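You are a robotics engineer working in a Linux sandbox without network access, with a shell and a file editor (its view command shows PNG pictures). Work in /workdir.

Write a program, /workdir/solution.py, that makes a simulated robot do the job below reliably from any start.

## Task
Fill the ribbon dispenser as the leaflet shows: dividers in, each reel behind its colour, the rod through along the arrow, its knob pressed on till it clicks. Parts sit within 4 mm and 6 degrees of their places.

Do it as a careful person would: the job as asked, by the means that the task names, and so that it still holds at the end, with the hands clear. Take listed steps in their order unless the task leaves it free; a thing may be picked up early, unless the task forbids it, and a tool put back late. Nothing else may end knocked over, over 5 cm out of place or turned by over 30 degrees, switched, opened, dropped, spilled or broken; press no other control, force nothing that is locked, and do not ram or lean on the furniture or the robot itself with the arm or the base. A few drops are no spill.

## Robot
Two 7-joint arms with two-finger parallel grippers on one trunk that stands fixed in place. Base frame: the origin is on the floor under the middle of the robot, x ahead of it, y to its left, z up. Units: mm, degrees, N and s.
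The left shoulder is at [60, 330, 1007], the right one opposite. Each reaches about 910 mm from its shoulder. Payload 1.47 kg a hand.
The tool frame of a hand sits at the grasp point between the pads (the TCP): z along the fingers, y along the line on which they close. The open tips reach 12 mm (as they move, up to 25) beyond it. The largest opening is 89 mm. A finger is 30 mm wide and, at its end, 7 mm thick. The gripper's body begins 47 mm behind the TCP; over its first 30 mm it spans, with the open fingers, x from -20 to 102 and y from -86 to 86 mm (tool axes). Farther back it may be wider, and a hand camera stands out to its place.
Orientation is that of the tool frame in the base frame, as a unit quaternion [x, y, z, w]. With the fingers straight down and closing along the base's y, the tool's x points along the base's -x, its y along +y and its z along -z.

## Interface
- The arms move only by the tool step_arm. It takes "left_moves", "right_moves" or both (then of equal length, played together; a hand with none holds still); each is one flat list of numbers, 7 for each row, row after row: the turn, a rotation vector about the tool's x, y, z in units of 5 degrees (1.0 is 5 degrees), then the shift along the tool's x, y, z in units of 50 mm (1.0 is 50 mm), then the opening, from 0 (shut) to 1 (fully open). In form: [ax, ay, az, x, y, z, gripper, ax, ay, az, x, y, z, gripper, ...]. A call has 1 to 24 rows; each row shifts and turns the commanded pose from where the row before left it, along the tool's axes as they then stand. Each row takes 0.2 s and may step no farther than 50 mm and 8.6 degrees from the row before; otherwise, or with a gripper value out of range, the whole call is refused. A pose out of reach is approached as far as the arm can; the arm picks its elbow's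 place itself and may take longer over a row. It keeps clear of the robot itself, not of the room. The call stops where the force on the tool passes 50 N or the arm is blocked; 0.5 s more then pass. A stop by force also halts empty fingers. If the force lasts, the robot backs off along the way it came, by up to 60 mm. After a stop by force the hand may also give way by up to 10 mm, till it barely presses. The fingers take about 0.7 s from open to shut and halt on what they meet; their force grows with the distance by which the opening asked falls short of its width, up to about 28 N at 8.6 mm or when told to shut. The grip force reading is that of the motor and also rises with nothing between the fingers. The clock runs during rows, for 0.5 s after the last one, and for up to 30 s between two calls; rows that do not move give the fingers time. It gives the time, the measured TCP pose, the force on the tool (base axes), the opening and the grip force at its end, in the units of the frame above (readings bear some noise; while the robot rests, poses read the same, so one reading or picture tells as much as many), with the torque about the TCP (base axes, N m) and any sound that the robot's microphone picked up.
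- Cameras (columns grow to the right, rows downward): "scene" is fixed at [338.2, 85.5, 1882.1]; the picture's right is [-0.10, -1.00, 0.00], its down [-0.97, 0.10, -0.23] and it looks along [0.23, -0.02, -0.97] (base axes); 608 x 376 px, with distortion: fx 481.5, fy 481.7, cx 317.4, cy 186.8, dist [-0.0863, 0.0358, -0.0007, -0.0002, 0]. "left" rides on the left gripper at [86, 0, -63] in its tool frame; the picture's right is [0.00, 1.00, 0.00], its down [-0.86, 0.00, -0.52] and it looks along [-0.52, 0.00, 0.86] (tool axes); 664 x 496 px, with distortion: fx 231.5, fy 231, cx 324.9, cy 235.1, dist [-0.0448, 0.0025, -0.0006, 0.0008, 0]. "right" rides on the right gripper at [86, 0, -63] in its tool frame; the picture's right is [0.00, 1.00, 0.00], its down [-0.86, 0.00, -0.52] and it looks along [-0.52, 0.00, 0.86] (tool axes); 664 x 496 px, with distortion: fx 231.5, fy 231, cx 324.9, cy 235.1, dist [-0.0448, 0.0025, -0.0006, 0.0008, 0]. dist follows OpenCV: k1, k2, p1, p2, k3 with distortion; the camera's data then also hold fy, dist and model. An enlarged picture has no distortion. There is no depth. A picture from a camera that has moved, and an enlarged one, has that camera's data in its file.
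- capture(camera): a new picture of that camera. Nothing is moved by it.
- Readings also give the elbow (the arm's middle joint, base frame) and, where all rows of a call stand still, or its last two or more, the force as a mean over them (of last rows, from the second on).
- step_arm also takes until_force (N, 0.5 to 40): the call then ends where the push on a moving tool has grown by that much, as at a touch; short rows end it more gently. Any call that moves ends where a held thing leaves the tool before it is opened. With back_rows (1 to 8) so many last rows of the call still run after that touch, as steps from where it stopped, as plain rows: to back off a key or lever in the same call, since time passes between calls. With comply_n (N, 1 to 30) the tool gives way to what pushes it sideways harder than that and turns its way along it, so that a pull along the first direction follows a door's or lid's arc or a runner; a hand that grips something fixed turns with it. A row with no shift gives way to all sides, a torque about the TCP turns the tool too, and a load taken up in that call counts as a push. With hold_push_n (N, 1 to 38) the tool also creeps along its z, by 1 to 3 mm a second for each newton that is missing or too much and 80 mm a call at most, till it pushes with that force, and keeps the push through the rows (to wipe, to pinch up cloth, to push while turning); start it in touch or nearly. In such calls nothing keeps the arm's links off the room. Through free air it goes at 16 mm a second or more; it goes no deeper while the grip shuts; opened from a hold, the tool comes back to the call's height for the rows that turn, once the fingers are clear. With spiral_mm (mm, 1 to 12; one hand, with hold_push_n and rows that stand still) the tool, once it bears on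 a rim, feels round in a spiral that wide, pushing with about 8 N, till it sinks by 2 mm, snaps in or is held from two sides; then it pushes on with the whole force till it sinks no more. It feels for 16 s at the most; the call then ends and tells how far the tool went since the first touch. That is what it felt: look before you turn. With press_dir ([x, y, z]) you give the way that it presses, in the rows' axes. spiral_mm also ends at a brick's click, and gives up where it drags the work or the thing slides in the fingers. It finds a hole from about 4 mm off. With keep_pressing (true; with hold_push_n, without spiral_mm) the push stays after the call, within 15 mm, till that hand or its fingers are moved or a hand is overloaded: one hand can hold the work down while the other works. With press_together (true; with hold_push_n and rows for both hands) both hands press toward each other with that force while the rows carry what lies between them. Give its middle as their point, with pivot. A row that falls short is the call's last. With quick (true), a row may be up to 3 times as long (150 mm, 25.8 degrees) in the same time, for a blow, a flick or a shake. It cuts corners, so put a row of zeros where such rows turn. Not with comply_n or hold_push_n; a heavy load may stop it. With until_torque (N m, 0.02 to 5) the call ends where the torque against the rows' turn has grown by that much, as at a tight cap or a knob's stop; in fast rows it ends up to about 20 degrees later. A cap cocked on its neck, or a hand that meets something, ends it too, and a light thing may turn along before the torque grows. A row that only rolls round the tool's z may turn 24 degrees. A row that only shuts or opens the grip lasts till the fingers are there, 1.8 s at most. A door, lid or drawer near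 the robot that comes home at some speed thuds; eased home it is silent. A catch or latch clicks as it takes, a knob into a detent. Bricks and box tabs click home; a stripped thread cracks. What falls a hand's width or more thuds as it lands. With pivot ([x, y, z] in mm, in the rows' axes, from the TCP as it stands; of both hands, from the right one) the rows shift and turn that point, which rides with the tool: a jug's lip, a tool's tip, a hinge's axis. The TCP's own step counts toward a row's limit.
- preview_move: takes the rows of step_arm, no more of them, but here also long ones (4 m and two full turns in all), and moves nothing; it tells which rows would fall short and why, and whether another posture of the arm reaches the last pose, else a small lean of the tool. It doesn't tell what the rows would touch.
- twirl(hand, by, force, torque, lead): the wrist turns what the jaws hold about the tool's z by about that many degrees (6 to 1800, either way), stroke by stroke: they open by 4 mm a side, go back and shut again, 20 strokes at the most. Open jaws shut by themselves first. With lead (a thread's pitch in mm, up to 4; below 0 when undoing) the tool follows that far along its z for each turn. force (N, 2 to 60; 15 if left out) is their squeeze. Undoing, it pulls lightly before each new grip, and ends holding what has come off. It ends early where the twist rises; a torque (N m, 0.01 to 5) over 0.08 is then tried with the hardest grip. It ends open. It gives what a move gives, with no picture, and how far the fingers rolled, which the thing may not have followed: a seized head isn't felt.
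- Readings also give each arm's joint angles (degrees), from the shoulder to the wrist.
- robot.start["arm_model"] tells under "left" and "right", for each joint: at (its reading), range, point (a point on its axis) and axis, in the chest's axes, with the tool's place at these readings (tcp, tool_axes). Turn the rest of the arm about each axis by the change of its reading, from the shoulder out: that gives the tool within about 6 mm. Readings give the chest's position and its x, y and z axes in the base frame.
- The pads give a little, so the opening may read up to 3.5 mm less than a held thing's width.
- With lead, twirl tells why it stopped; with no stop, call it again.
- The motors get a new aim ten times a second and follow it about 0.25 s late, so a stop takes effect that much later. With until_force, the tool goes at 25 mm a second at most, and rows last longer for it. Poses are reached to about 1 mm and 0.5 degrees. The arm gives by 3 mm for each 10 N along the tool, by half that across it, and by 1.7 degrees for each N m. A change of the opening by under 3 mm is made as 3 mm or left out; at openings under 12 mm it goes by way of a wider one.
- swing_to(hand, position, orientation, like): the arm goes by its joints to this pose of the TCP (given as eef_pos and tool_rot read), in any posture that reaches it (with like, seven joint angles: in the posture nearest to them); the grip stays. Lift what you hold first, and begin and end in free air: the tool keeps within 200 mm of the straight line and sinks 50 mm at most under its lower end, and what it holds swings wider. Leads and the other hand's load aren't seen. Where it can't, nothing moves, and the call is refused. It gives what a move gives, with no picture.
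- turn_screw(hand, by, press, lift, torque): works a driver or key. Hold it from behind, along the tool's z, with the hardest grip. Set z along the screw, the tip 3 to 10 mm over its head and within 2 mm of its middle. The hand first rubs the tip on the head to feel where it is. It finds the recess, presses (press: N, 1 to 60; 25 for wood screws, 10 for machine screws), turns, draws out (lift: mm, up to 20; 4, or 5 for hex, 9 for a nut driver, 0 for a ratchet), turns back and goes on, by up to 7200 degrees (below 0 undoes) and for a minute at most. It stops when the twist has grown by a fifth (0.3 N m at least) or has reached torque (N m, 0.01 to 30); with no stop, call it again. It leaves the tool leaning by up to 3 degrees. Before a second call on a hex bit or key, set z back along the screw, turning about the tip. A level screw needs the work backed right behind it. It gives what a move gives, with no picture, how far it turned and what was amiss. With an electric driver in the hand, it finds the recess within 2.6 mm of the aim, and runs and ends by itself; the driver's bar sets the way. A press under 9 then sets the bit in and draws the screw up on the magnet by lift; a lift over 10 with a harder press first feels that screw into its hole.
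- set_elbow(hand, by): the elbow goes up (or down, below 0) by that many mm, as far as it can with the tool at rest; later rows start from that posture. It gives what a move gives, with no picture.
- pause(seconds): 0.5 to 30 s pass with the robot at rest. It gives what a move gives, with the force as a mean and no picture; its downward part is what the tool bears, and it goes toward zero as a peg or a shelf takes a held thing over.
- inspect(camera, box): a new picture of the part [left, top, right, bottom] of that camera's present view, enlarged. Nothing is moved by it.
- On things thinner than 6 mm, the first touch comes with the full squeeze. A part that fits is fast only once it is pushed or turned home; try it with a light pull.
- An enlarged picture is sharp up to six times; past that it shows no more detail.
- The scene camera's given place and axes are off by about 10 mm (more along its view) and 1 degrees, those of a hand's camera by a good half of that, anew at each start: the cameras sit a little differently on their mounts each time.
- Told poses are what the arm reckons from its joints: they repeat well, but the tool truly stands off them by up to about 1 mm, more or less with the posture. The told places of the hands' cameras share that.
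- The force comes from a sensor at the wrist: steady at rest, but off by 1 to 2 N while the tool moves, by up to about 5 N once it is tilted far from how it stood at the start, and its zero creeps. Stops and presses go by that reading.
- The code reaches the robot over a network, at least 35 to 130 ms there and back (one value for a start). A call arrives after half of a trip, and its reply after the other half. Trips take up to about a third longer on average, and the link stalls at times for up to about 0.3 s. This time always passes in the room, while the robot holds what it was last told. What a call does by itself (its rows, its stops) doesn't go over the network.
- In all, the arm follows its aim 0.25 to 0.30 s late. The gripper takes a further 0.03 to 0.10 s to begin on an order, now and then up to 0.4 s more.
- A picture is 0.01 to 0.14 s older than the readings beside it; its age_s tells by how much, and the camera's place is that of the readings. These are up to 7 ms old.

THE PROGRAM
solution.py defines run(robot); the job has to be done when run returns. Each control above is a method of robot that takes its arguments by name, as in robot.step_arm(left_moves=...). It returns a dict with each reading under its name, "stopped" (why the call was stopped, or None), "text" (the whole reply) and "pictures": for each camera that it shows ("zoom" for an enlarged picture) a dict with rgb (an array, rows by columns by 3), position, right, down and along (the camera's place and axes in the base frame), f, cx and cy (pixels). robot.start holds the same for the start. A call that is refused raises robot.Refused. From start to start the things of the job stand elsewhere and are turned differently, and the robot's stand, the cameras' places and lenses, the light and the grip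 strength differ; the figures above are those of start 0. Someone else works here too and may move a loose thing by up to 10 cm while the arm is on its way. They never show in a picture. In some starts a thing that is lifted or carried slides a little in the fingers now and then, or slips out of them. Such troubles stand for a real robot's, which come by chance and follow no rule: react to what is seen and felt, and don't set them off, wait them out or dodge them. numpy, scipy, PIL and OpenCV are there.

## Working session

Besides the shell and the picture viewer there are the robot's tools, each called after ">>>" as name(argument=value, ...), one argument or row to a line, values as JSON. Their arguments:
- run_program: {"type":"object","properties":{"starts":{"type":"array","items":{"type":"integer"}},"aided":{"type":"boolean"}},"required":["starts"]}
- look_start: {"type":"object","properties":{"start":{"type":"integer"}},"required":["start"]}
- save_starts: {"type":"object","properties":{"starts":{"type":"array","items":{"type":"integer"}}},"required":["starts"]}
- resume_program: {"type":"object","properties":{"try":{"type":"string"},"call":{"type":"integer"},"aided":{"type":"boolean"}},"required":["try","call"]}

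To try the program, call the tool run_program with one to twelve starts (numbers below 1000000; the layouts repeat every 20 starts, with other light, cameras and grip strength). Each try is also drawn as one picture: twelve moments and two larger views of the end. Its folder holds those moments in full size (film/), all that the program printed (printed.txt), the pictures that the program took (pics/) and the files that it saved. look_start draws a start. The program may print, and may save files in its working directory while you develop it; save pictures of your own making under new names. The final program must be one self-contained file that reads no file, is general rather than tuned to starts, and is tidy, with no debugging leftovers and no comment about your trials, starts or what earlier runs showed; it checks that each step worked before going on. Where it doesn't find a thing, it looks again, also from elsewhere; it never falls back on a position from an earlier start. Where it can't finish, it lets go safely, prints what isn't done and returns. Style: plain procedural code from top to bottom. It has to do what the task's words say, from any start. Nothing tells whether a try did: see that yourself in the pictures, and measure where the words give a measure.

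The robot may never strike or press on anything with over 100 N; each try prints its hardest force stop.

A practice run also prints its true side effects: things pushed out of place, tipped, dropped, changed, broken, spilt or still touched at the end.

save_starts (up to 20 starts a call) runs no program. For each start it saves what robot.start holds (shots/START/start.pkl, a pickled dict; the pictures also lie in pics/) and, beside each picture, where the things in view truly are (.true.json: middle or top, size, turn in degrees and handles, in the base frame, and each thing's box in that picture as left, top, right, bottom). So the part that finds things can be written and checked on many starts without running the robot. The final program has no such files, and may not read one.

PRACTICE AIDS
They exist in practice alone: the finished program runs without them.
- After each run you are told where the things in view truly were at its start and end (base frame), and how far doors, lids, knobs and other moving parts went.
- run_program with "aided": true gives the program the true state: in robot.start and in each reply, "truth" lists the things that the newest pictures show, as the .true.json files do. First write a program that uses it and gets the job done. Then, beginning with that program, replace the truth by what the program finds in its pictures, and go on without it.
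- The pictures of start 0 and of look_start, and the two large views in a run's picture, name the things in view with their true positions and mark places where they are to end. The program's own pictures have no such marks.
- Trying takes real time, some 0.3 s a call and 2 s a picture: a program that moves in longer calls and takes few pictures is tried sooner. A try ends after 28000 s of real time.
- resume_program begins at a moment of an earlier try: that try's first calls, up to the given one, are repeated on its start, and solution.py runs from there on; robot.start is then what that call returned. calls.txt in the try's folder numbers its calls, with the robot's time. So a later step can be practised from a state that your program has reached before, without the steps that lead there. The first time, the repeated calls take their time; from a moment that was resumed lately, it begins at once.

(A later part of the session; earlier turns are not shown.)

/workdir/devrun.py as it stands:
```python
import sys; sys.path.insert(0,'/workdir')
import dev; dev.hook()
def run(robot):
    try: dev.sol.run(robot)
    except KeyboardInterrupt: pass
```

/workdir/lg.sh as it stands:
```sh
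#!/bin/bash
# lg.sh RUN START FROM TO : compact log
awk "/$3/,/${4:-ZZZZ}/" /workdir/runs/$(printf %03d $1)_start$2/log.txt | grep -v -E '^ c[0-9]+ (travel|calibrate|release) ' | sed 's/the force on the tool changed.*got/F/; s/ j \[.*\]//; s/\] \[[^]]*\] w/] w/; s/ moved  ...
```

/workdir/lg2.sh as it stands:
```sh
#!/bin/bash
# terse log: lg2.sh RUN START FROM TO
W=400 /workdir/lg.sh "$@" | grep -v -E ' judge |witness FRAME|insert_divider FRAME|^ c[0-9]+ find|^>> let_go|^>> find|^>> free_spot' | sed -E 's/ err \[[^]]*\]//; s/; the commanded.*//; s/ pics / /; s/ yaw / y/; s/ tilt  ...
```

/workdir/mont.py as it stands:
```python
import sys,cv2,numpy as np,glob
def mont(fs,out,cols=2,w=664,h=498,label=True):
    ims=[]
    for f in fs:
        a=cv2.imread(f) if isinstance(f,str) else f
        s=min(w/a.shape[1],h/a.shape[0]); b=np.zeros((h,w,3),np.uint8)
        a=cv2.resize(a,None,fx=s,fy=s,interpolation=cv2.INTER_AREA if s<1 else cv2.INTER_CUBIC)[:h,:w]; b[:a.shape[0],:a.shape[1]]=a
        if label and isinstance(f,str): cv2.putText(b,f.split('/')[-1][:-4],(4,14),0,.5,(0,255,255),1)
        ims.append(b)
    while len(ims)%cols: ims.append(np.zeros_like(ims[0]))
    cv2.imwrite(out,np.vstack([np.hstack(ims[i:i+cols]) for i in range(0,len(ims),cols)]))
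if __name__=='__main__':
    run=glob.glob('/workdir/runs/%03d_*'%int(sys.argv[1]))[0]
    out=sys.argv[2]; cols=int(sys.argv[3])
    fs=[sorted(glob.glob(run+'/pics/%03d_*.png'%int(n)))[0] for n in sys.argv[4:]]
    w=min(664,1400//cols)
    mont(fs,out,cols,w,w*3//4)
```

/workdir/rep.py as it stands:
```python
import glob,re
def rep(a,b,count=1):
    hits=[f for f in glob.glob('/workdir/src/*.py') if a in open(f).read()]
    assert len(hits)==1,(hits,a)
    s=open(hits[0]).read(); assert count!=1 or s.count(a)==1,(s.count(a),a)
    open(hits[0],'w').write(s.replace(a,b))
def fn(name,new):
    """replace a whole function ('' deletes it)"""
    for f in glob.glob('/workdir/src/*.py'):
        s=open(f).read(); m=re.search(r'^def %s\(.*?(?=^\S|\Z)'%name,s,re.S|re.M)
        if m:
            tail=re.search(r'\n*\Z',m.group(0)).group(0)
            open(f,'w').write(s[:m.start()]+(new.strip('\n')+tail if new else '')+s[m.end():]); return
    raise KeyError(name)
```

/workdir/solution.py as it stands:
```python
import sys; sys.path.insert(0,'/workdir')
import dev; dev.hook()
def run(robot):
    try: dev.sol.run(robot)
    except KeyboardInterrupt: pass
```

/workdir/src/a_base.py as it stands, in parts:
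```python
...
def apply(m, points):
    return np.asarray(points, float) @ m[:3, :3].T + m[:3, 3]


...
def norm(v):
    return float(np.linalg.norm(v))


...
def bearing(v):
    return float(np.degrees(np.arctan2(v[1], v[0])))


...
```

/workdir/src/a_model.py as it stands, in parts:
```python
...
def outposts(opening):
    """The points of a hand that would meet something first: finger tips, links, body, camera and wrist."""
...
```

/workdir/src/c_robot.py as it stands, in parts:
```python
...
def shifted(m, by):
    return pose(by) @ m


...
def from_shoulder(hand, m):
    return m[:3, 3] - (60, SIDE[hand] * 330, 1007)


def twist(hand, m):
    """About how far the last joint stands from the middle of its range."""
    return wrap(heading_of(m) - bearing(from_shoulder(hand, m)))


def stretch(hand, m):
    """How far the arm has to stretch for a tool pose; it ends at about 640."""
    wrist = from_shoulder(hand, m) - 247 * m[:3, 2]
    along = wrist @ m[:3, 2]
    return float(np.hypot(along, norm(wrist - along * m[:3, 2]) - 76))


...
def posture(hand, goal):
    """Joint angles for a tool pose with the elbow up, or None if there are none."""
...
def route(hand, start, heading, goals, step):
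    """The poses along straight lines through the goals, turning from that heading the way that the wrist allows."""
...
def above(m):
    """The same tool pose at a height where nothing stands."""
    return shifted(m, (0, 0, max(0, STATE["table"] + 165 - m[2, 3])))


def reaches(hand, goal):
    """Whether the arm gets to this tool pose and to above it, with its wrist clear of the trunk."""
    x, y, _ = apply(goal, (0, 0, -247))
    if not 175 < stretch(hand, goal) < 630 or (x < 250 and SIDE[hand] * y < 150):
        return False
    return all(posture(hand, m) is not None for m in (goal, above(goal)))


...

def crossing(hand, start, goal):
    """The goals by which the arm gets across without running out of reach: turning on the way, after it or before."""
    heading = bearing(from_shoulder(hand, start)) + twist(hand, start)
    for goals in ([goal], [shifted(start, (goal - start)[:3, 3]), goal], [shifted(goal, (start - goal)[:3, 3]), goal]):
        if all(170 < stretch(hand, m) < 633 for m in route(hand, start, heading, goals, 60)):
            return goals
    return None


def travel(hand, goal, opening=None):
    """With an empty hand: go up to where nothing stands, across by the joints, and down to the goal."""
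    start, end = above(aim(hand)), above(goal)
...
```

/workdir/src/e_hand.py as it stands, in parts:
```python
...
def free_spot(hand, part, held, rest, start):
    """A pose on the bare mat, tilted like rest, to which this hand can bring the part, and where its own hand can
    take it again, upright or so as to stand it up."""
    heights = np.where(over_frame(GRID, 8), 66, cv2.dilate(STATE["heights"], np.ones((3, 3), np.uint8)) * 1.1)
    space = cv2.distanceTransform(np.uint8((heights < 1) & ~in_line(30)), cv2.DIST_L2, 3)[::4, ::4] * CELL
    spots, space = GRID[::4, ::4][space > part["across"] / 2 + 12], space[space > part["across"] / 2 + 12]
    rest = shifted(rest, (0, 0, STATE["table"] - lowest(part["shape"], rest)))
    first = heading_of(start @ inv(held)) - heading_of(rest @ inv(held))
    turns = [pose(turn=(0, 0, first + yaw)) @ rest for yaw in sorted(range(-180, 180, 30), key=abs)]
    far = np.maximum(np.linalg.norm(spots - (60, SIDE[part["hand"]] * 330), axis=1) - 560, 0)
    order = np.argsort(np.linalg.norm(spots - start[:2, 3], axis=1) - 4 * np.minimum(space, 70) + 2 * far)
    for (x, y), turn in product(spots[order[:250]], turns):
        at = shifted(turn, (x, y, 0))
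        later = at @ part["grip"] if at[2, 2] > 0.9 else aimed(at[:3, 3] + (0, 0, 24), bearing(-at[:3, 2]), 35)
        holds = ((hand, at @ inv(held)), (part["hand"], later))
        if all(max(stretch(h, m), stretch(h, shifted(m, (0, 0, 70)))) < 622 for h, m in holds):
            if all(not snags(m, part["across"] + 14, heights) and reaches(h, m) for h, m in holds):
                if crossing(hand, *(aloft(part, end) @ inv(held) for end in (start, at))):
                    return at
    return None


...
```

```bash
cd /workdir && python - <<'E'
import glob,re,numpy as np,collections
D=collections.defaultdict(list)
for f in glob.glob('runs/01[67]_*/log.txt')+glob.glob('runs/020_*/log.txt'):
    last=''
    for l in open(f):
        if l.startswith('>>'): last=l.split()[1]
        m=re.match(r' c\d+ (\w+) (\w):.* j \[(.*?)\]',l)
        if m: D[f[5:8]=='020',m.group(1)+('/'+last if m.group(1)=='travel' else '')].append(np.array(m.group(3).split(),float))
for k,a in sorted(D.items()):
    a=np.array(a)
    if a[:,5].min()<25 or abs(a[:,2]).max()>35: print(k,len(a),'j6',np.percentile(a[:,5],[0,2,10,50]).round(),'j3',abs(a[:,2]).max(),'j5',abs(a[:,4]).max())
E
```

```text
(False, 'calibrate') 128 j6 [16. 16. 17. 17.] j3 5.0 j5 23.0
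(False, 'carry') 272 j6 [22. 24. 29. 45.] j3 41.0 j5 25.0
(False, 'find') 377 j6 [36. 36. 36. 38.] j3 48.0 j5 23.0
(False, 'insert_divider') 242 j6 [16. 19. 29. 37.] j3 15.0 j5 32.0
(False, 'move_frame') 99 j6 [32. 33. 36. 44.] j3 40.0 j5 36.0
(False, 'put_down') 17 j6 [17. 18. 24. 44.] j3 37.0 j5 28.0
(False, 'release') 492 j6 [12. 26. 33. 46.] j3 41.0 j5 61.0
(False, 'take') 541 j6 [10. 13. 19. 35.] j3 14.0 j5 43.0
(False, 'travel/') 64 j6 [16. 17. 17. 38.] j3 5.0 j5 23.0
(False, 'travel/find') 599 j6 [51. 52. 52. 56.] j3 41.0 j5 17.0
(False, 'travel/read_label') 109 j6 [34. 34. 38. 55.] j3 45.0 j5 108.0
(False, 'travel/take') 442 j6 [-40.   9.  22.  45.] j3 14.0 j5 143.0
(True, 'calibrate') 48 j6 [17. 17. 17. 17.] j3 5.0 j5 24.0
(True, 'carry') 123 j6 [-79. -70.  22.  39.] j3 71.0 j5 174.0
(True, 'find') 179 j6 [36. 36. 36. 42.] j3 53.0 j5 31.0
(True, 'insert_divider') 99 j6 [14. 18. 24. 36.] j3 38.0 j5 39.0
(True, 'let_go') 3 j6 [-60. -59. -54. -32.] j3 58.0 j5 154.0
(True, 'put_down') 20 j6 [-85. -84. -80.  40.] j3 112.0 j5 172.0
(True, 'release') 162 j6 [-85. -74.  23.  44.] j3 112.0 j5 172.0
(True, 'take') 189 j6 [-85. -69.  13.  31.] j3 8.0 j5 152.0
(True, 'travel/') 24 j6 [17. 17. 17. 37.] j3 5.0 j5 24.0
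(True, 'travel/check') 151 j6 [34. 38. 44. 54.] j3 41.0 j5 77.0
(True, 'travel/find') 310 j6 [-71.  52.  52.  57.] j3 70.0 j5 143.0
(True, 'travel/put_down') 9 j6 [-72. -60. -11.  57.] j3 78.0 j5 156.0
(True, 'travel/take') 97 j6 [-75.  13.  26.  55.] j3 10.0 j5 148.0
```

```bash
cd /workdir && python - <<'E'
from rep import *
fn('crossing','''def crossing(hand, start, goal):
    """The goals by which the arm gets across, turning on the way, after it or before. It must not run out of reach,
    swing against the wall or straighten its wrist."""
    heading = bearing(from_shoulder(hand, start)) + twist(hand, start)
    for goals in ([goal], [shifted(start, (goal - start)[:3, 3]), goal], [shifted(goal, (start - goal)[:3, 3]), goal]):
        way = route(hand, start, heading, goals, 60)
        if all(170 < stretch(hand, m) < 633 and apply(m, outposts(60))[:, 1].max() < STATE["wall"] for m in way):
            if all(angles is None or angles[5] > 13 for angles in (posture(hand, m) for m in way[::2])):
                return goals
    return None
''')
rep('''    """Whether the arm gets to this tool pose and to above it, with its wrist clear of the trunk."""''','''    """Whether the arm gets to this tool pose and to above it, with its wrist bent and clear of the trunk."""''')
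rep('''    return all(posture(hand, m) is not None for m in (goal, above(goal)))''','''    return all(angles is not None and angles[5] > 5 for angles in (posture(hand, m) for m in (goal, above(goal))))''')
rep('''    far = np.maximum(np.linalg.norm(spots - (60, SIDE[part["hand"]] * 330), axis=1) - 560, 0)
''','''    far = np.maximum(np.linalg.norm(spots - (60, SIDE[part["hand"]] * 330), axis=1) - 560, 0)
    far += np.maximum(spots[:, 1] - STATE["wall"] + 180, 0)
''')
E
W=150 ./lg2.sh 20 1 'INJECT' 'heavy' | grep -v -E 'review|^>> check|regard|insert_divider l|carry l|put_down l|! call' | awk '/recognise/ && !/, /{next} {print}' | head -64
```

```text
INJECT divider carry 116
INJECT divider carry 118
PRINT Trouble: the divider 2 slipped out.
 TRUE 125 divider [492, -112, 761] 180 99 was [ 495. -142. 773.]
<< check 1 0.98/1.3 0.16/1.6
>> insert_divider divider 2
 fit26 recognise DIV [131, 133] q0.84 [493.5 -114.4 759.7|-128.3 75.3 174.4] vs [-0.1 0.1 -0.8] y180 t99
<< find [493.5 -114.4 759.7|-128.3 75.3 174.4]
<< free_spot [388 -116 748.8|-128.3 75.3 114.4]
>> take left divider 2
 c139 take l: [ 477. -103.8 818.4] h-91 w 56.6 F [-0.3, 0.4, 0.6] 
 c140 take l: [ 477.5 -104.3 779.7] h-91 w 56.6 F [0.1, 0.1, 1.1] STOP
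 c141 take l: [ 481.7 -110. 796. ] h-91 w 0 F [0, 0.4, 1.5] STOP
PRINT Trouble: the fingers did not shut on the divider 2.
 TRUE 149 dispenser frame [507, -70, 768] -88 0 was [496. -66. 768.]
 TRUE 149 divider [506, -117, 760] -178 99 was [ 492. -112. 761.]
 TRUE 149 divider [510, -146, 773] -88 0 was [ 495. -142. 773.]
<< check 1 0.67/0.7 0.19/0.8
>> insert_divider divider 2
 fit32 recognise DIV [157, 159] q0.86 [508 -118.6 760.4|-129.8 74.9 178.4] vs [0.2 0.8 0.9] y-178 t99
<< find [508 -118.6 760.4|-129.8 74.9 178.4]
<< free_spot [388 -116 748.9|-129.8 74.9 118.4]
>> take left divider 2
 c165 take l: [ 492. -108.7 819.2] h90 w 56.6 F [0.3, 0.2, 0.3] 
 c166 take l: [ 492.1 -108.6 779.7] h90 w 56.6 F [0, -0.1, 0.5] 
 c167 take l: [ 495.9 -114.8 795.5] h90 w 0 F [0.3, 0.1, 5.4] STOP
PRINT Trouble: the fingers did not shut on the divider 2.
 TRUE 175 dispenser frame [528, -73, 768] -85 0 was [507. -70. 768.]
 TRUE 175 divider [532, -119, 760] -175 101 was [ 506. -117. 760.]
 TRUE 175 divider [535, -149, 773] -85 1 was [ 510. -146. 773.]
 fit35 locate_frame FRAME [175] q0.28 [506.6 -75.5 775.9|-0.1 0.1 -85.1] vs [-21.4 -2.4 -0.1] y-85 t0
PRINT Trouble: the frame is not where it was.
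 fit37 recognise FRAME [181, 183] q1.07 [526.9 -73.9 775.8|-0.1 0.1 95.1] vs [-1.1 -0.9 -0.2] y-85 t0
<< find [526.9 -73.9 775.8|-0.1 0.1 95.1]
>> move_frame
 c189 move_frame r: [528.5 -73.7 819.4] h95 w 88.9 F [-0.6, -0.9, 0.4] 
 c190 move_frame r: [528.8 -73.8 768.8] h95 w 88.9 F [-0.3, -0.4, 0.6] 
 c191 move_frame r: [528.7 -73.9 769. ] h95 w 74.1 F [-0.8, -0.3, 0.9] 
 c192 move_frame r: [493.4 -65.7 786. ] h90 w 74.1 F [0, -0.4, -1.5] 
 c193 move_frame r: [494. -65.5 769.2] h90 w 74.1 F [-0.8, -0.5, -1.3] STOP
 TRUE 201 dispenser frame [494, -65, 768] -90 0 was [528. -73. 768.]
<< check 1 0.94/2.8 0.09/0.9
>> insert_divider divider 2
 fit41 recognise DIV [207, 209] q0.89 [495.4 -112.3 759|-137 74.3 177.7] vs [ 0.4 0.8 -0.4] y-180 t101
<< find [495.4 -112.3 759|-137 74.3 177.7]
<< free_spot [372 -100 748.6|-137 74.3 -152.3]
>> take left divider 2
 c215 take l: [ 470.4 -114.6 829.1] h-60 w 36.1 F [-0.5, -0.1, 0.8] 
 c216 take l: [ 470.6 -115.4 790.6] h-60 w 36.1 F [-0.3, 0.5, 1.7] STOP
 c217 take l: [ 471.3 -117.6 795.9] h-60 w 0 F [-1, -0.8, 7.3] STOP
PRINT Trouble: the fingers did not shut on the divider 2.
 TRUE 225 dispenser frame [505, -61, 768] -89 0 was [494. -65. 768.]
 TRUE 225 divider [505, -105, 760] -179 101 was [ 506. -117. 760.]
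 TRUE 225 divider [507, -137, 773] -89 0 was [ 510. -146. 773.]
<< check 1 0.65/0.6 0.23/0.3
>> insert_divider divider 2
 fit47 recognise DIV [233, 235] q0.87 [507.1 -107 757.8|-146.1 76.5 169.4] vs [ 0. 0.1 -1.6] y-179 t101
<< find [507.1 -107 757.8|-146.1 76.5 169.4]
<< free_spot [388 -100 747.5|-146.1 76.5 -160.6]
>> take left divider 2
 c241 take l: [491.1 -97.3 817.9] h-90 w 56.6 F [-0.5, 0.3, 1] 
 c242 take l: [490.9 -97.5 780.1] h-90 w 56.6 F [-0.4, 0.3, 0.8] STOP
 c243 take l: [494.2 -99.6 790.5] h-90 w 0 F [0.3, 0.9, 13.5] STOP
PRINT Trouble: the fingers did not shut on the divider 2.
```

```bash
cd /workdir && grep -E '! call (14[01]|16[67]|21[67]|24[23]) |^ c(14[01]|24[23]) ' runs/020_start1/log.txt | cut -c1-260; grep -E '^ *(140|141) ' runs/020_start1/calls.txt; ls runs/020_start1/ov | grep -E '_(133|138|157|240).jpg' ; python - <<'E'
from mont import mont
import glob
f=[sorted(glob.glob('runs/020_start1/ov/f*_%d.jpg'%n))[0] for n in (133,138,240)]
mont(f,'my/a.jpg',3,480,360)
E
```

```text
   ! call 140 stopped in row 7 (left hand): the force on the tool changed by as much as was asked; the commanded pose now lies on the row's line, as far along as the tool got []
 c140 take l: [ 477.5 -104.3  779.7] h-91 err [-0.05 -0.15  1.11] [-0.15 -0.22 -0.07] w 56.6 F [0.1, 0.1, 1.1] j [ 45  38   1  96   0  46 -44] STOP
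   ! call 141 stopped in row 3 (left hand): the held thing left the tool; the commanded pose is now the measured one []
 c141 take l: [ 481.7 -110.   796. ] h-91  w 0.0 F [0.0, 0.4, 1.5] j [ 45  37   1  95   0  46 -44] STOP
   ! call 167 stopped in row 1 (left hand): the held thing left the tool; the commanded pose is now the measured one []
   ! call 216 stopped in row 7 (left hand): the force on the tool changed by as much as was asked; the commanded pose now lies on the row's line, as far along as the tool got []
   ! call 242 stopped in row 6 (left hand): the force on the tool changed by as much as was asked; the commanded pose now lies on the row's line, as far along as the tool got []
 c242 take l: [490.9 -97.5 780.1] h-90 err [-0.18 -0.43  1.88] [ 0.06  0.18 -0.09] w 56.6 F [-0.4, 0.3, 0.8] j [ 43  40   2  93  -2  48 -44] STOP
 c243 take l: [494.2 -99.6 790.5] h-90  w 0.0 F [0.3, 0.9, 13.5] j [ 43  39   2  92  -2  49 -44] STOP
140 232.3 s step_arm
141 234.2 s step_arm
f026_133.jpg
f027_138.jpg
f028_133.jpg
f028_138.jpg
f031_157.jpg
f032_157.jpg
f034_157.jpg
f048_240.jpg
f049_240.jpg
```

View /workdir/my/a.jpg

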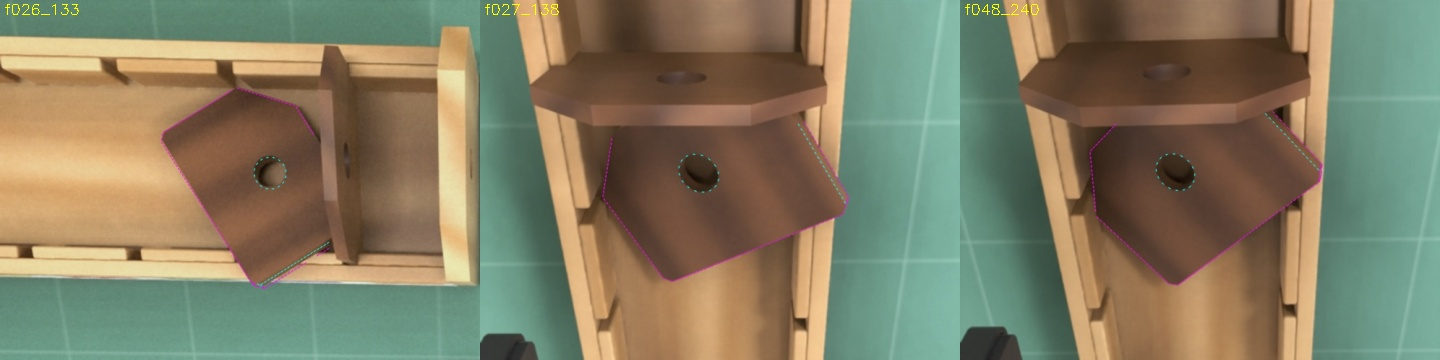

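```bash
cd /workdir; ls; wc -l src/*; cat inject.json; cat devmode.sh final.sh
```

```text
__pycache__
cal_fing.pkl
cal_frames.pkl
cal_mounts.pkl
dev.py
devmode.sh
devrun.py
final.sh
frame_x.npy
ft.py
ft2.py
g_fing.pkl
g_fing.py
g_frame.py
g_parts.py
geo.py
gfit.py
inject.json
inject_off.json
lg.sh
lg2.sh
lib0.py
lib1.py
lint.py
m1.py
mont.py
my
pics
reg.py
rep.py
res.py
runs
shots
solution.py
src
src_016
src_019
src_planA
start0
t1.py
t10.py
t11.py
t12.py
t13.py
t14.py
t15.py
t16.py
t17.py
t18.py
t19.py
t2.py
t20.py
t21.py
t22.py
t23.py
t24.py
t25.py
t26.py
t27.py
t28.py
t3.py
t30.py
t31.py
t32.py
t33.py
t34.py
t4.py
t5.py
t6.py
t7.py
t8.py
t9.py
tchk.py
tcol.py
treach.py
  122 src/a_base.py
   75 src/a_model.py
  186 src/b_fit.py
  260 src/c_robot.py
  293 src/d_find.py
  270 src/e_hand.py
  245 src/f_steps.py
   58 src/z_run.py
 1509 total
{"seed":1,"divider":0.4,"lift":0,"carry":1,"end":0.65,"max":2,"stop":"insert_reel"}
#!/bin/bash
cd /workdir; cp devrun.py solution.py
#!/bin/bash
cd /workdir; cat src/*.py > solution.py; python -c "import solution" && wc -l solution.py
```

```bash
cd /workdir; cat src/a_base.py src/a_model.py src/b_fit.py
```

```text
from functools import lru_cache
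from itertools import product

import cv2
import numpy as np
from scipy.optimize import linear_sum_assignment
from scipy.spatial import ConvexHull
from scipy.spatial.transform import Rotation


# ---------------------------------------------------------------- poses and shapes

def pose(at=(0, 0, 0), turn=(0, 0, 0)):
    """4 x 4 pose from a place (mm) and a rotation vector (degrees)."""
    m = np.eye(4)
    m[:3, :3] = cv2.Rodrigues(np.radians(np.array(turn, float)))[0]
    m[:3, 3] = at
    return m


def inv(m):
    return np.linalg.inv(m)


def apply(m, points):
    return np.asarray(points, float) @ m[:3, :3].T + m[:3, 3]


def turn_of(m):
    return Rotation.from_matrix(m[:3, :3]).as_rotvec(degrees=True)


def norm(v):
    return float(np.linalg.norm(v))


def unit(v):
    return np.asarray(v, float) / np.maximum(np.linalg.norm(v, axis=-1, keepdims=True), 1e-9)


def wrap(angle):
    return (angle + 180) % 360 - 180


def bearing(v):
    return float(np.degrees(np.arctan2(v[1], v[0])))


def lean_of(axis):
    """The angle between a direction and straight up."""
    return float(np.degrees(np.arccos(np.clip(axis[2], -1, 1))))


def solid(corners, gap):
    """Convex body. Each edge sample is a row: point, direction and the normals of the two faces."""
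    corners = np.array(corners, float)
    hull = ConvexHull(corners)
    edges = []
    for i, face in enumerate(hull.simplices):
        for k, j in enumerate(hull.neighbors[i]):
            n1, n2 = hull.equations[i, :3], hull.equations[j, :3]
            if j > i and n1 @ n2 < 0.99999:
                a, b = corners[np.delete(face, k)]
                count = max(1, int(norm(b - a) / gap))
                edges += [[*(a + (b - a) * (t + 0.5) / count), *unit(b - a), *n1, *n2] for t in range(count)]
    return {"corners": [corners], "planes": [np.unique(hull.equations.round(5), axis=0)], "edges": np.array(edges)}


def prism(x0, x1, outline, gap):
    return solid([(x, y, z) for x in (x0, x1) for y, z in outline], gap)


def block(x0, x1, y0, y1, z0, z1, gap=5):
    return prism(x0, x1, [(y0, z0), (y1, z0), (y1, z1), (y0, z1)], gap)


def lathe(profile, gap):
    """Round body about x from (x, radius) pairs."""
    angles = np.arange(32) * np.pi / 16
    return solid([(x, r * np.cos(a), r * np.sin(a)) for x, r in profile for a in angles], gap)


def rim(x, radius, facing):
    """The edge of a round hole about x."""
    rows = [[x, radius * np.cos(a), radius * np.sin(a), 0, -np.sin(a), np.cos(a), facing, 0, 0,
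             0, -np.cos(a), -np.sin(a)] for a in np.arange(16) * np.pi / 8]
    return {"corners": [], "planes": [], "edges": np.array(rows)}


def join(*parts):
    """One shape from several, less the edges where they meet."""
    edges = []
    for part in parts:
        free = np.ones(len(part["edges"]), bool)
        for planes in (p for other in parts if other is not part and part["planes"] for p in other["planes"]):
            free &= (part["edges"][:, :3] @ planes[:, :3].T + planes[:, 3]).max(1) > 0.02
        edges.append(part["edges"][free])
    return {"corners": [c for part in parts for c in part["corners"]],
            "planes": [p for part in parts for p in part["planes"]], "edges": np.vstack(edges)}


def lowest(shape, at):
    return float(apply(at, np.vstack(shape["corners"]))[:, 2].min())


def overlaps(shape, at, points, margin):
    """How many of the shape's pieces hold any of these points."""
    local = apply(inv(at), points)
    return sum(((local @ planes[:, :3].T + planes[:, 3]).max(1) < margin).any() for planes in shape["planes"])


def blocked(shape, points, eye):
    """Which points the shape hides from the eye, all in the shape's own axes."""
    hidden = np.zeros(len(points), bool)
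    for planes in shape["planes"]:
        a = points @ planes[:, :3].T + planes[:, 3] + 0.05
        b = planes[:, :3] @ eye + planes[:, 3] + 0.05
        t = a / np.where(a == b, 1e-9, a - b)
        enter = np.where((a > 0) & (b <= 0), t, 0).max(1)
        leave = np.where((a <= 0) & (b > 0), t, 1).min(1)
        hidden |= (enter < leave) & ~((a > 0) & (b > 0)).any(1)
    return hidden


def gripper(opening):
    """The fingers as the hand's camera sees them, and the front edge of the gripper's body."""
    z = tip_reach(opening)
    parts = []
    for side in (-1, 1):
        y = side * opening / 2
        pad = [(k * x, y + side * t, z - back) for t in (0.05, 2) for k in (-1, 1)
               for x, back in ((14.6, 1.8), (12.8, 0), (14.6, 35.5), (12.8, 37.3))]
        back = join(block(-16, 16, y + side * 2, y + side * 7, z - 39, z - 1.4, 1.5),
                    block(-7.8, 7.8, y + side * 7, y + side * 14, z - 39, z - 10.2, 1.5))
        back["edges"] = back["edges"][back["edges"][:, 2] > z - 27]
        parts += [solid(pad, 1.5), back]
    body = np.array([[24.45, y, -46.5, 0, 1, 0, 0, 0, -1, -1, 0, 0] for y in range(-22, 23, 2)])
    return join(*parts, {"corners": [], "planes": [], "edges": body})


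@lru_cache
def bulk(opening, camera=False):
    """The room that a hand takes, with a little to spare."""
    z = tip_reach(opening)
    parts = [block(-38, 26, -55, 55, -260, -45, 999)] + [block(26, 105, -28, 28, -88, -44, 999)] * camera
    for side in (-1, 1):
        y = side * opening / 2
        parts += [block(-16.8, 16.8, y - side * 0.3, y + side * 8, z - 42, z + 0.8, 999),
                  solid([(x, y + side * t, z - 9.5) for x in (-9, 9) for t in (2, 15)]
                        + [(x, side * t, -46) for x in (-19, 19) for t in (2 + opening / 5, 66 + opening / 4)], 999)]
    return {"planes": [planes for part in parts for planes in part["planes"]]}


def outposts(opening):
    """The points of a hand that would meet something first: finger tips, links, body, camera and wrist."""
    z, y = tip_reach(opening), opening / 2
    half = [(x, y + t, z) for x in (-15, 0, 15) for t in (1, 7)] + [(x, y + 14, z - 11) for x in (-9, 9)]
    half += [(x, 64 + y / 2, -47) for x in (-20, 20)]
    half += [(102, 25, -47), (102, 25, -85), (-45, 45, -120), (-50, 50, -250)]
    return np.array(half + [(x, -y, z) for x, y, z in half])


def tip_reach(opening):
    """How far the finger tips stand beyond the TCP; the fingers swing on 55 mm links."""
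    return float(np.sqrt(55 ** 2 - (opening / 2 - 9) ** 2) - 30.95)


# The parts. Each has its origin on the rod's line, x along that line and z up.
AXIS = 36
HALF = 120
SLOTS = (-76, -38, 0, 38, 76)
BAYS = (-95, -57, -19, 19, 57, 95)
ROD_LENGTH = 254.5
FRAME = join(
    block(-120, 120, -37, 37, -36, -26, 6),
    *[prism(k * 112, k * 120, [(-37, -26), (37, -26), (37, 6), (21, 20), (-21, 20), (-37, 6)], 4) for k in (-1, 1)],
    *[block(-112, 112, k * 32, k * 37, -26, -10.5, 6) for k in (-1, 1)],
    *[block(max(x - 16.5, -112), x + 16.5 + (x > 90) / 2, k * 27.5, k * 32, -26, -11, 4)
      for x in BAYS for k in (-1, 1)],
    *[rim(k * x, 4.5, k * facing) for x, facing in ((112, -1), (120, 1)) for k in (-1, 1)])
DIVIDER = join(prism(-2, 2, [(-28.7, -26), (28.7, -26), (30.9, -23.8), (30.9, 6), (15, 20), (-15, 20), (-30.9, 6),
                             (-30.9, -23.8)], 1.3), rim(-2, 5.5, -1), rim(2, 5.5, 1))
RACK = block(-8, 8, -33, 33, -27, -8)
REEL = join(lathe([(-10, 26), (-9, 26)], 2), lathe([(-9, 23.5), (9, 23.5)], 2), lathe([(9, 26), (10, 26)], 2),
            *[rim(k * 10, r, k) for k in (-1, 1) for r in (9, 14)])
ROD = join(lathe([(-18, 9), (-16, 11), (-1, 11), (0, 10)], 1.5),
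           lathe([(0, 4), (ROD_LENGTH - 5.5, 4), (ROD_LENGTH, 1.8)], 3))
KNOB = join(lathe([(-9.5, 10), (-8.5, 11), (7.5, 11), (9.5, 9)], 1.2), rim(-9.5, 4.9, -1))

# Colours as hue, the doubt in it, and the least and the most saturation.
COLOURS = {"mat": (157, 14, 0.15, 0.5), "wood": (36, 8.5, 0.2, 0.68), "brown": (20.5, 7, 0.18, 0.8),
           "timber": (29, 15, 0.18, 0.68), "red": (-3, 11, 0.42, 1.2), "orange": (25, 10, 0.57, 1.2),
           "yellow": (52, 13, 0.48, 1.2), "green": (131, 12, 0.33, 1.2), "blue": (219, 16, 0.32, 1.2),
           "purple": (270, 20, 0.26, 1.2)}
MAT = np.float32([0.69, 1, 0.871])
RIBBONS = ("red", "orange", "yellow", "green", "blue", "purple")
ABOUT = pose(turn=(0, 0, 180))


# ---------------------------------------------------------------- fitting shapes to pictures

COARSE = (5, 3, 2, 1.3, 0.8, 0.5, 0.3, 0.25)
FINE = (0.8, 0.5, 0.3, 0.25, 0.2)


def project(view, points):
    local = apply(inv(view["camera"]), points)
    return local[..., :2] / np.maximum(local[..., 2:], 1.0) * view["f"] + view["centre"]


def on_level(view, pixels, height):
    """Where the rays through these pixels meet a level plane."""
    flat = (np.asarray(pixels, float) - view["centre"]) / view["f"]
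    rays = np.concatenate([flat, np.ones_like(flat[..., :1])], -1) @ view["camera"][:3, :3].T
    eye = view["camera"][:3, 3]
    return eye + rays * (height - eye[2]) / np.minimum(rays[..., 2:], -0.05)


def sample(image, pixels):
    pixels = pixels.astype(np.float32)
    return cv2.remap(image, pixels[..., 0], pixels[..., 1], cv2.INTER_LINEAR, borderMode=cv2.BORDER_REPLICATE)


def tint(view, colour):
    """How surely each pixel has that colour, from 0 to 1. Brown is yellower in the shade, and pale wood in glare;
    orange is more vivid than brown. Against the frame, whose shade is brown too, the darker and redder counts more."""
    if colour not in view["tints"]:
        hue, saturation, value = cv2.split(view["hsv"])
        if colour == "black":
            sure = (0.36 - value) / 0.12
        elif colour == "frame":
            sure = np.maximum(tint(view, "wood"), 0.7 * (1 - tint(view, "mat")) * (1 - tint(view, "black")))
        else:
            middle, width, least, most = COLOURS[colour]
            vivid = (saturation + 0.4 * value - 0.82) / 0.06
            limits = [(saturation - least) / 0.06, (most - saturation) / 0.06] + [vivid] * (colour == "orange")
            if colour == "brown":
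                limits += [-vivid, np.where(view["over frame"], (29 - hue + 8 * saturation - 12 * value) / 9, 1)]
                hue = np.clip(middle, hue - np.maximum(100 * (0.33 - value), 5 * view["over frame"]), hue)
            elif colour in ("wood", "timber"):
                hue = np.clip(middle, hue - 130 * np.maximum(value - 0.8, 0), hue)
            sure = np.min([(width - abs(wrap(hue - middle))) / 3, *limits], axis=0) + 0.5
        view["tints"][colour] = np.clip(sure, 0, 1).astype(np.float32)
    return view["tints"][colour]


def seen_edges(view, shape, at, others):
    """The shape's edge points in view, their pixels, outward normals there, and which lie on its outline."""
    eye = apply(inv(at), view["camera"][:3, 3])
    edges = shape["edges"]
    sight = unit(eye - edges[:, :3])
    front1, front2 = (edges[:, 6:9] * sight).sum(1), (edges[:, 9:] * sight).sum(1)
    sharp = (edges[:, 6:9] * edges[:, 9:]).sum(1) < 0.9
    pixels = project(view, apply(at, edges[:, :3]))
    height, width = view["rgb"].shape[:2]
    keep = ((front1 * front2 <= 0) | (sharp & (front1 > 0))) & (abs((edges[:, 3:6] * sight).sum(1)) < 0.97)
    keep &= (pixels > 4).all(1) & (pixels < (width - 5, height - 5)).all(1)
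    keep[keep] = ~blocked(shape, edges[keep, :3], eye)
    for other, where in others:
        into = inv(where) @ at
        keep[keep] = ~blocked(other, apply(into, edges[keep, :3]), apply(into, eye))
    edges, sight, pixels = edges[keep], sight[keep], pixels[keep]
    out = unit(np.cross(edges[:, 3:6], sight))
    out *= np.where((out * (edges[:, 6:9] + edges[:, 9:])).sum(1) < 0, -1, 1)[:, None]
    outline = ~blocked(shape, eye + 3 * (edges[:, :3] + 0.4 * out - eye), eye)
    normals = unit(project(view, apply(at, edges[:, :3] + 0.1 * edges[:, 3:6])) - pixels)[:, ::-1] * (1, -1)
    away = project(view, apply(at, edges[:, :3] + 0.1 * out)) - pixels
    return edges[:, :3], pixels, normals * np.where((normals * away).sum(1) < 0, -1, 1)[:, None], outline


def match_edges(view, shape, at, colour, spread, others):
    """For each edge point, how many pixels off the picture shows that edge, and how clearly."""
    points, pixels, normals, outline = seen_edges(view, shape, at, others)
    keep = outline | (spread < 1.1)
    if keep.sum() < 4:
        return None
    points, pixels, normals, outline = points[keep], pixels[keep], normals[keep], outline[keep]
    zoom = view["f"] / np.median(np.linalg.norm(apply(at, points) - view["camera"][:3, 3], axis=1))
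    width = max(spread * zoom, 1.0)
    steps = np.arange(-int(2.5 * width) - 5, int(2.5 * width) + 6)
    line = pixels[:, None] + normals[:, None] * steps[:, None]
    along = (normals[:, ::-1] * (1, -1))[:, None]
    rgb = sum(sample(view["rgb"], line + k * along) for k in (-1.5, 0, 1.5)) / 3
    slope = np.linalg.norm(rgb[:, 4:-2] - rgb[:, 2:-4], axis=2)
    clear = slope / (slope + 0.06 * (rgb[:, 3:-3].mean(2) + 30))
    own, mat = sample(tint(view, colour), line), sample(tint(view, "mat"), line)
    contrast = np.maximum(own[:, :-6] - own[:, 6:], 0.6 * (mat[:, 6:] - mat[:, :-6]) * (colour != "frame"))
    if colour == "brown":
        light = rgb.sum(2) + 1
        contrast = np.maximum(contrast, own[:, :-6] * np.minimum(3 - 3 * light[:, :-6] / light[:, 6:], 0.7))
    clear *= np.where(outline[:, None], 0.15 + np.clip(contrast, 0, 0.85), 0.6)
    clear[:, 1:-1] *= (slope[:, 1:-1] >= slope[:, 2:]) & (slope[:, 1:-1] > slope[:, :-2])
    best = 1 + (clear * np.exp(-0.5 * (steps[3:-3] / width) ** 2))[:, 1:-1].argmax(1)
    rows = np.arange(len(points))
    a, b, c = (slope[rows, best + k] for k in (-1, 0, 1))
    offset = steps[3:-3][best] + np.clip(0.5 * (a - c) / np.minimum(a - 2 * b + c, -1e-6), -0.5, 0.5)
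    return {"points": points, "pixels": pixels, "normals": normals, "outline": outline, "offset": offset,
            "clear": clear[rows, best], "width": np.full(len(rows), width), "zoom": np.full(len(rows), zoom)}


def fit(sights, at, freedom, colour, spreads, others=()):
    """Refine a pose from (view, shape) pairs. Freedom is the doubt in its own x, y, z, then in the turns about them.
    Gives the pose and the share of its outline that the pictures bear out."""
    freedom = np.maximum(np.array(freedom, float), 1e-4)
    x = np.zeros(6)
    for spread in spreads:
        now = at @ pose(x[:3], x[3:])
        nudged = [at @ pose(y[:3], y[3:]) for y in x + 0.01 * np.eye(6)]
        found = []
        for view, shape in sights:
            m = match_edges(view, shape, now, colour, spread, [*others, *view["hidden by"]])
            if m:
                m["rate"] = np.stack([((project(view, apply(n, m["points"])) - m["pixels"]) * m["normals"]).sum(1)
                                      for n in nudged], 1) / 0.01
                found.append(m)
        if not found:
            return now, 0.0
        m = {key: np.concatenate([f[key] for f in found]) for key in found[0]}
        step = np.zeros(6)
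        for cut in (2.5, 1.5, 1.0, 0.8, 0.8, 0.8):
            miss = m["offset"] - m["rate"] @ step
            weight = m["clear"] ** 2 / (1 + (miss / (cut * m["width"])) ** 2) ** 2 / m["width"] ** 2
            normal = m["rate"].T @ (m["rate"] * weight[:, None]) + np.diag(freedom ** -2)
            step = np.linalg.solve(normal, m["rate"].T @ (weight * m["offset"]) - x / freedom ** 2)
        x += step
    good = (m["clear"] > 0.25) & (abs(miss) < np.maximum(0.6 * m["zoom"], 1.2))
    return at @ pose(x[:3], x[3:]), float(good[m["outline"]].sum() / max(m["outline"].sum(), 8))


def best_fit(sights, tries, freedom, colour, others=()):
    """The best fit from several guesses; a later guess has to be clearly better."""
    fits = [fit(sights, guess, freedom, colour, COARSE, others) for guess in tries]
    return next(f for f in fits if f[1] >= max(share for _, share in fits) - 0.04)


def silhouette(view, shape, at, corner, size):
    mask = np.zeros(size[::-1], np.uint8)
    for corners in shape["corners"]:
        outline = cv2.convexHull(np.int32(16 * (project(view, apply(at, corners)) - corner)))
        cv2.fillConvexPoly(mask, outline, 1, shift=4)
    return mask


def rummage(views, shape, colour, around, others):
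    """Search at random about a place for poses whose silhouettes cover much of the colour and little else.
    Many groups of poses improve side by side. Gives the best of each, best first."""
    chance = np.random.default_rng(0)
    hull = ConvexHull(np.vstack(shape["corners"]))
    faces = hull.points[hull.simplices]
    areas = np.linalg.norm(np.cross(faces[:, 1] - faces[:, 0], faces[:, 2] - faces[:, 0]), axis=1)
    drawn = np.searchsorted(np.cumsum(areas), (np.arange(240) + 0.5) / 240 * areas.sum())
    points, normals = np.einsum("pk,pkj->pj", chance.dirichlet((1, 1, 1), 240), faces[drawn]), hull.equations[drawn, :3]
    images = [tint(view, colour) - 0.8 * cv2.blur(tint(view, colour), (121, 121)) - 0.2 for view in views]
    for (view, image), (other, at) in product(zip(views, images), others):
        image[silhouette(view, other, at, 0, view["size"]) > 0] *= other is FRAME
    groups, each = 48, 40
    turns, places = np.tile(np.eye(3), (groups, 1, 1)), np.tile(around, (groups, 1))
    for size in (12, 6, 5, 4, 3, 3, 2, 2, 1.5, 1.5, 1, 1):
        steps = chance.normal(0, size, (groups * each, 6)) * (np.arange(groups * each) % each > 0)[:, None]
        turns = Rotation.from_rotvec(steps[:, 3:] * (0.05 if size < 12 else 1)).as_matrix() @ turns.repeat(each, 0)
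        places = places.repeat(each, 0) + steps[:, :3]
        world = points @ turns.transpose(0, 2, 1) + places[:, None]
        scores = -np.clip(STATE["table"] - 1 - world[..., 2], 0, 3).sum(1)
        for view, image in zip(views, images):
            facing = np.einsum("nj,njk->nk", unit(view["camera"][:3, 3] - places), turns) @ normals.T
            scores += (np.maximum(facing, 0) * sample(image, project(view, world))).sum(1)
        best = scores.reshape(groups, each).argmax(1) + np.arange(groups) * each
        turns, places, scores = turns[best], places[best], scores[best]
    return [pose(places[k], turn_of(turns[k])) for k in np.argsort(-scores)]


def likeness(view, image, shape, at, reach):
    """Slide the shape level, by up to reach pixels, to where its silhouette best covers the image's bright part."""
    pixels = project(view, apply(at, np.vstack(shape["corners"])))
    corner = pixels.min(0).astype(int) - 4
    size = np.minimum(pixels.max(0).astype(int) + 6 - corner, 500)
    inner = silhouette(view, shape, at, corner, size)
    ring = cv2.dilate(inner, np.ones((7, 7), np.uint8)) - inner
    window = cv2.warpAffine(image, np.float32(np.c_[np.eye(2), reach - corner]), tuple(size + 2 * reach))
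    pattern = np.float32(inner / max(inner.sum(), 1) - ring / max(ring.sum(), 1))
    _, score, _, place = cv2.minMaxLoc(cv2.matchTemplate(window, pattern, cv2.TM_CCORR))
    origin = project(view, at[:3, 3]) + place - reach
    return score, pose(on_level(view, origin, at[2, 3]) - at[:3, 3]) @ at
```

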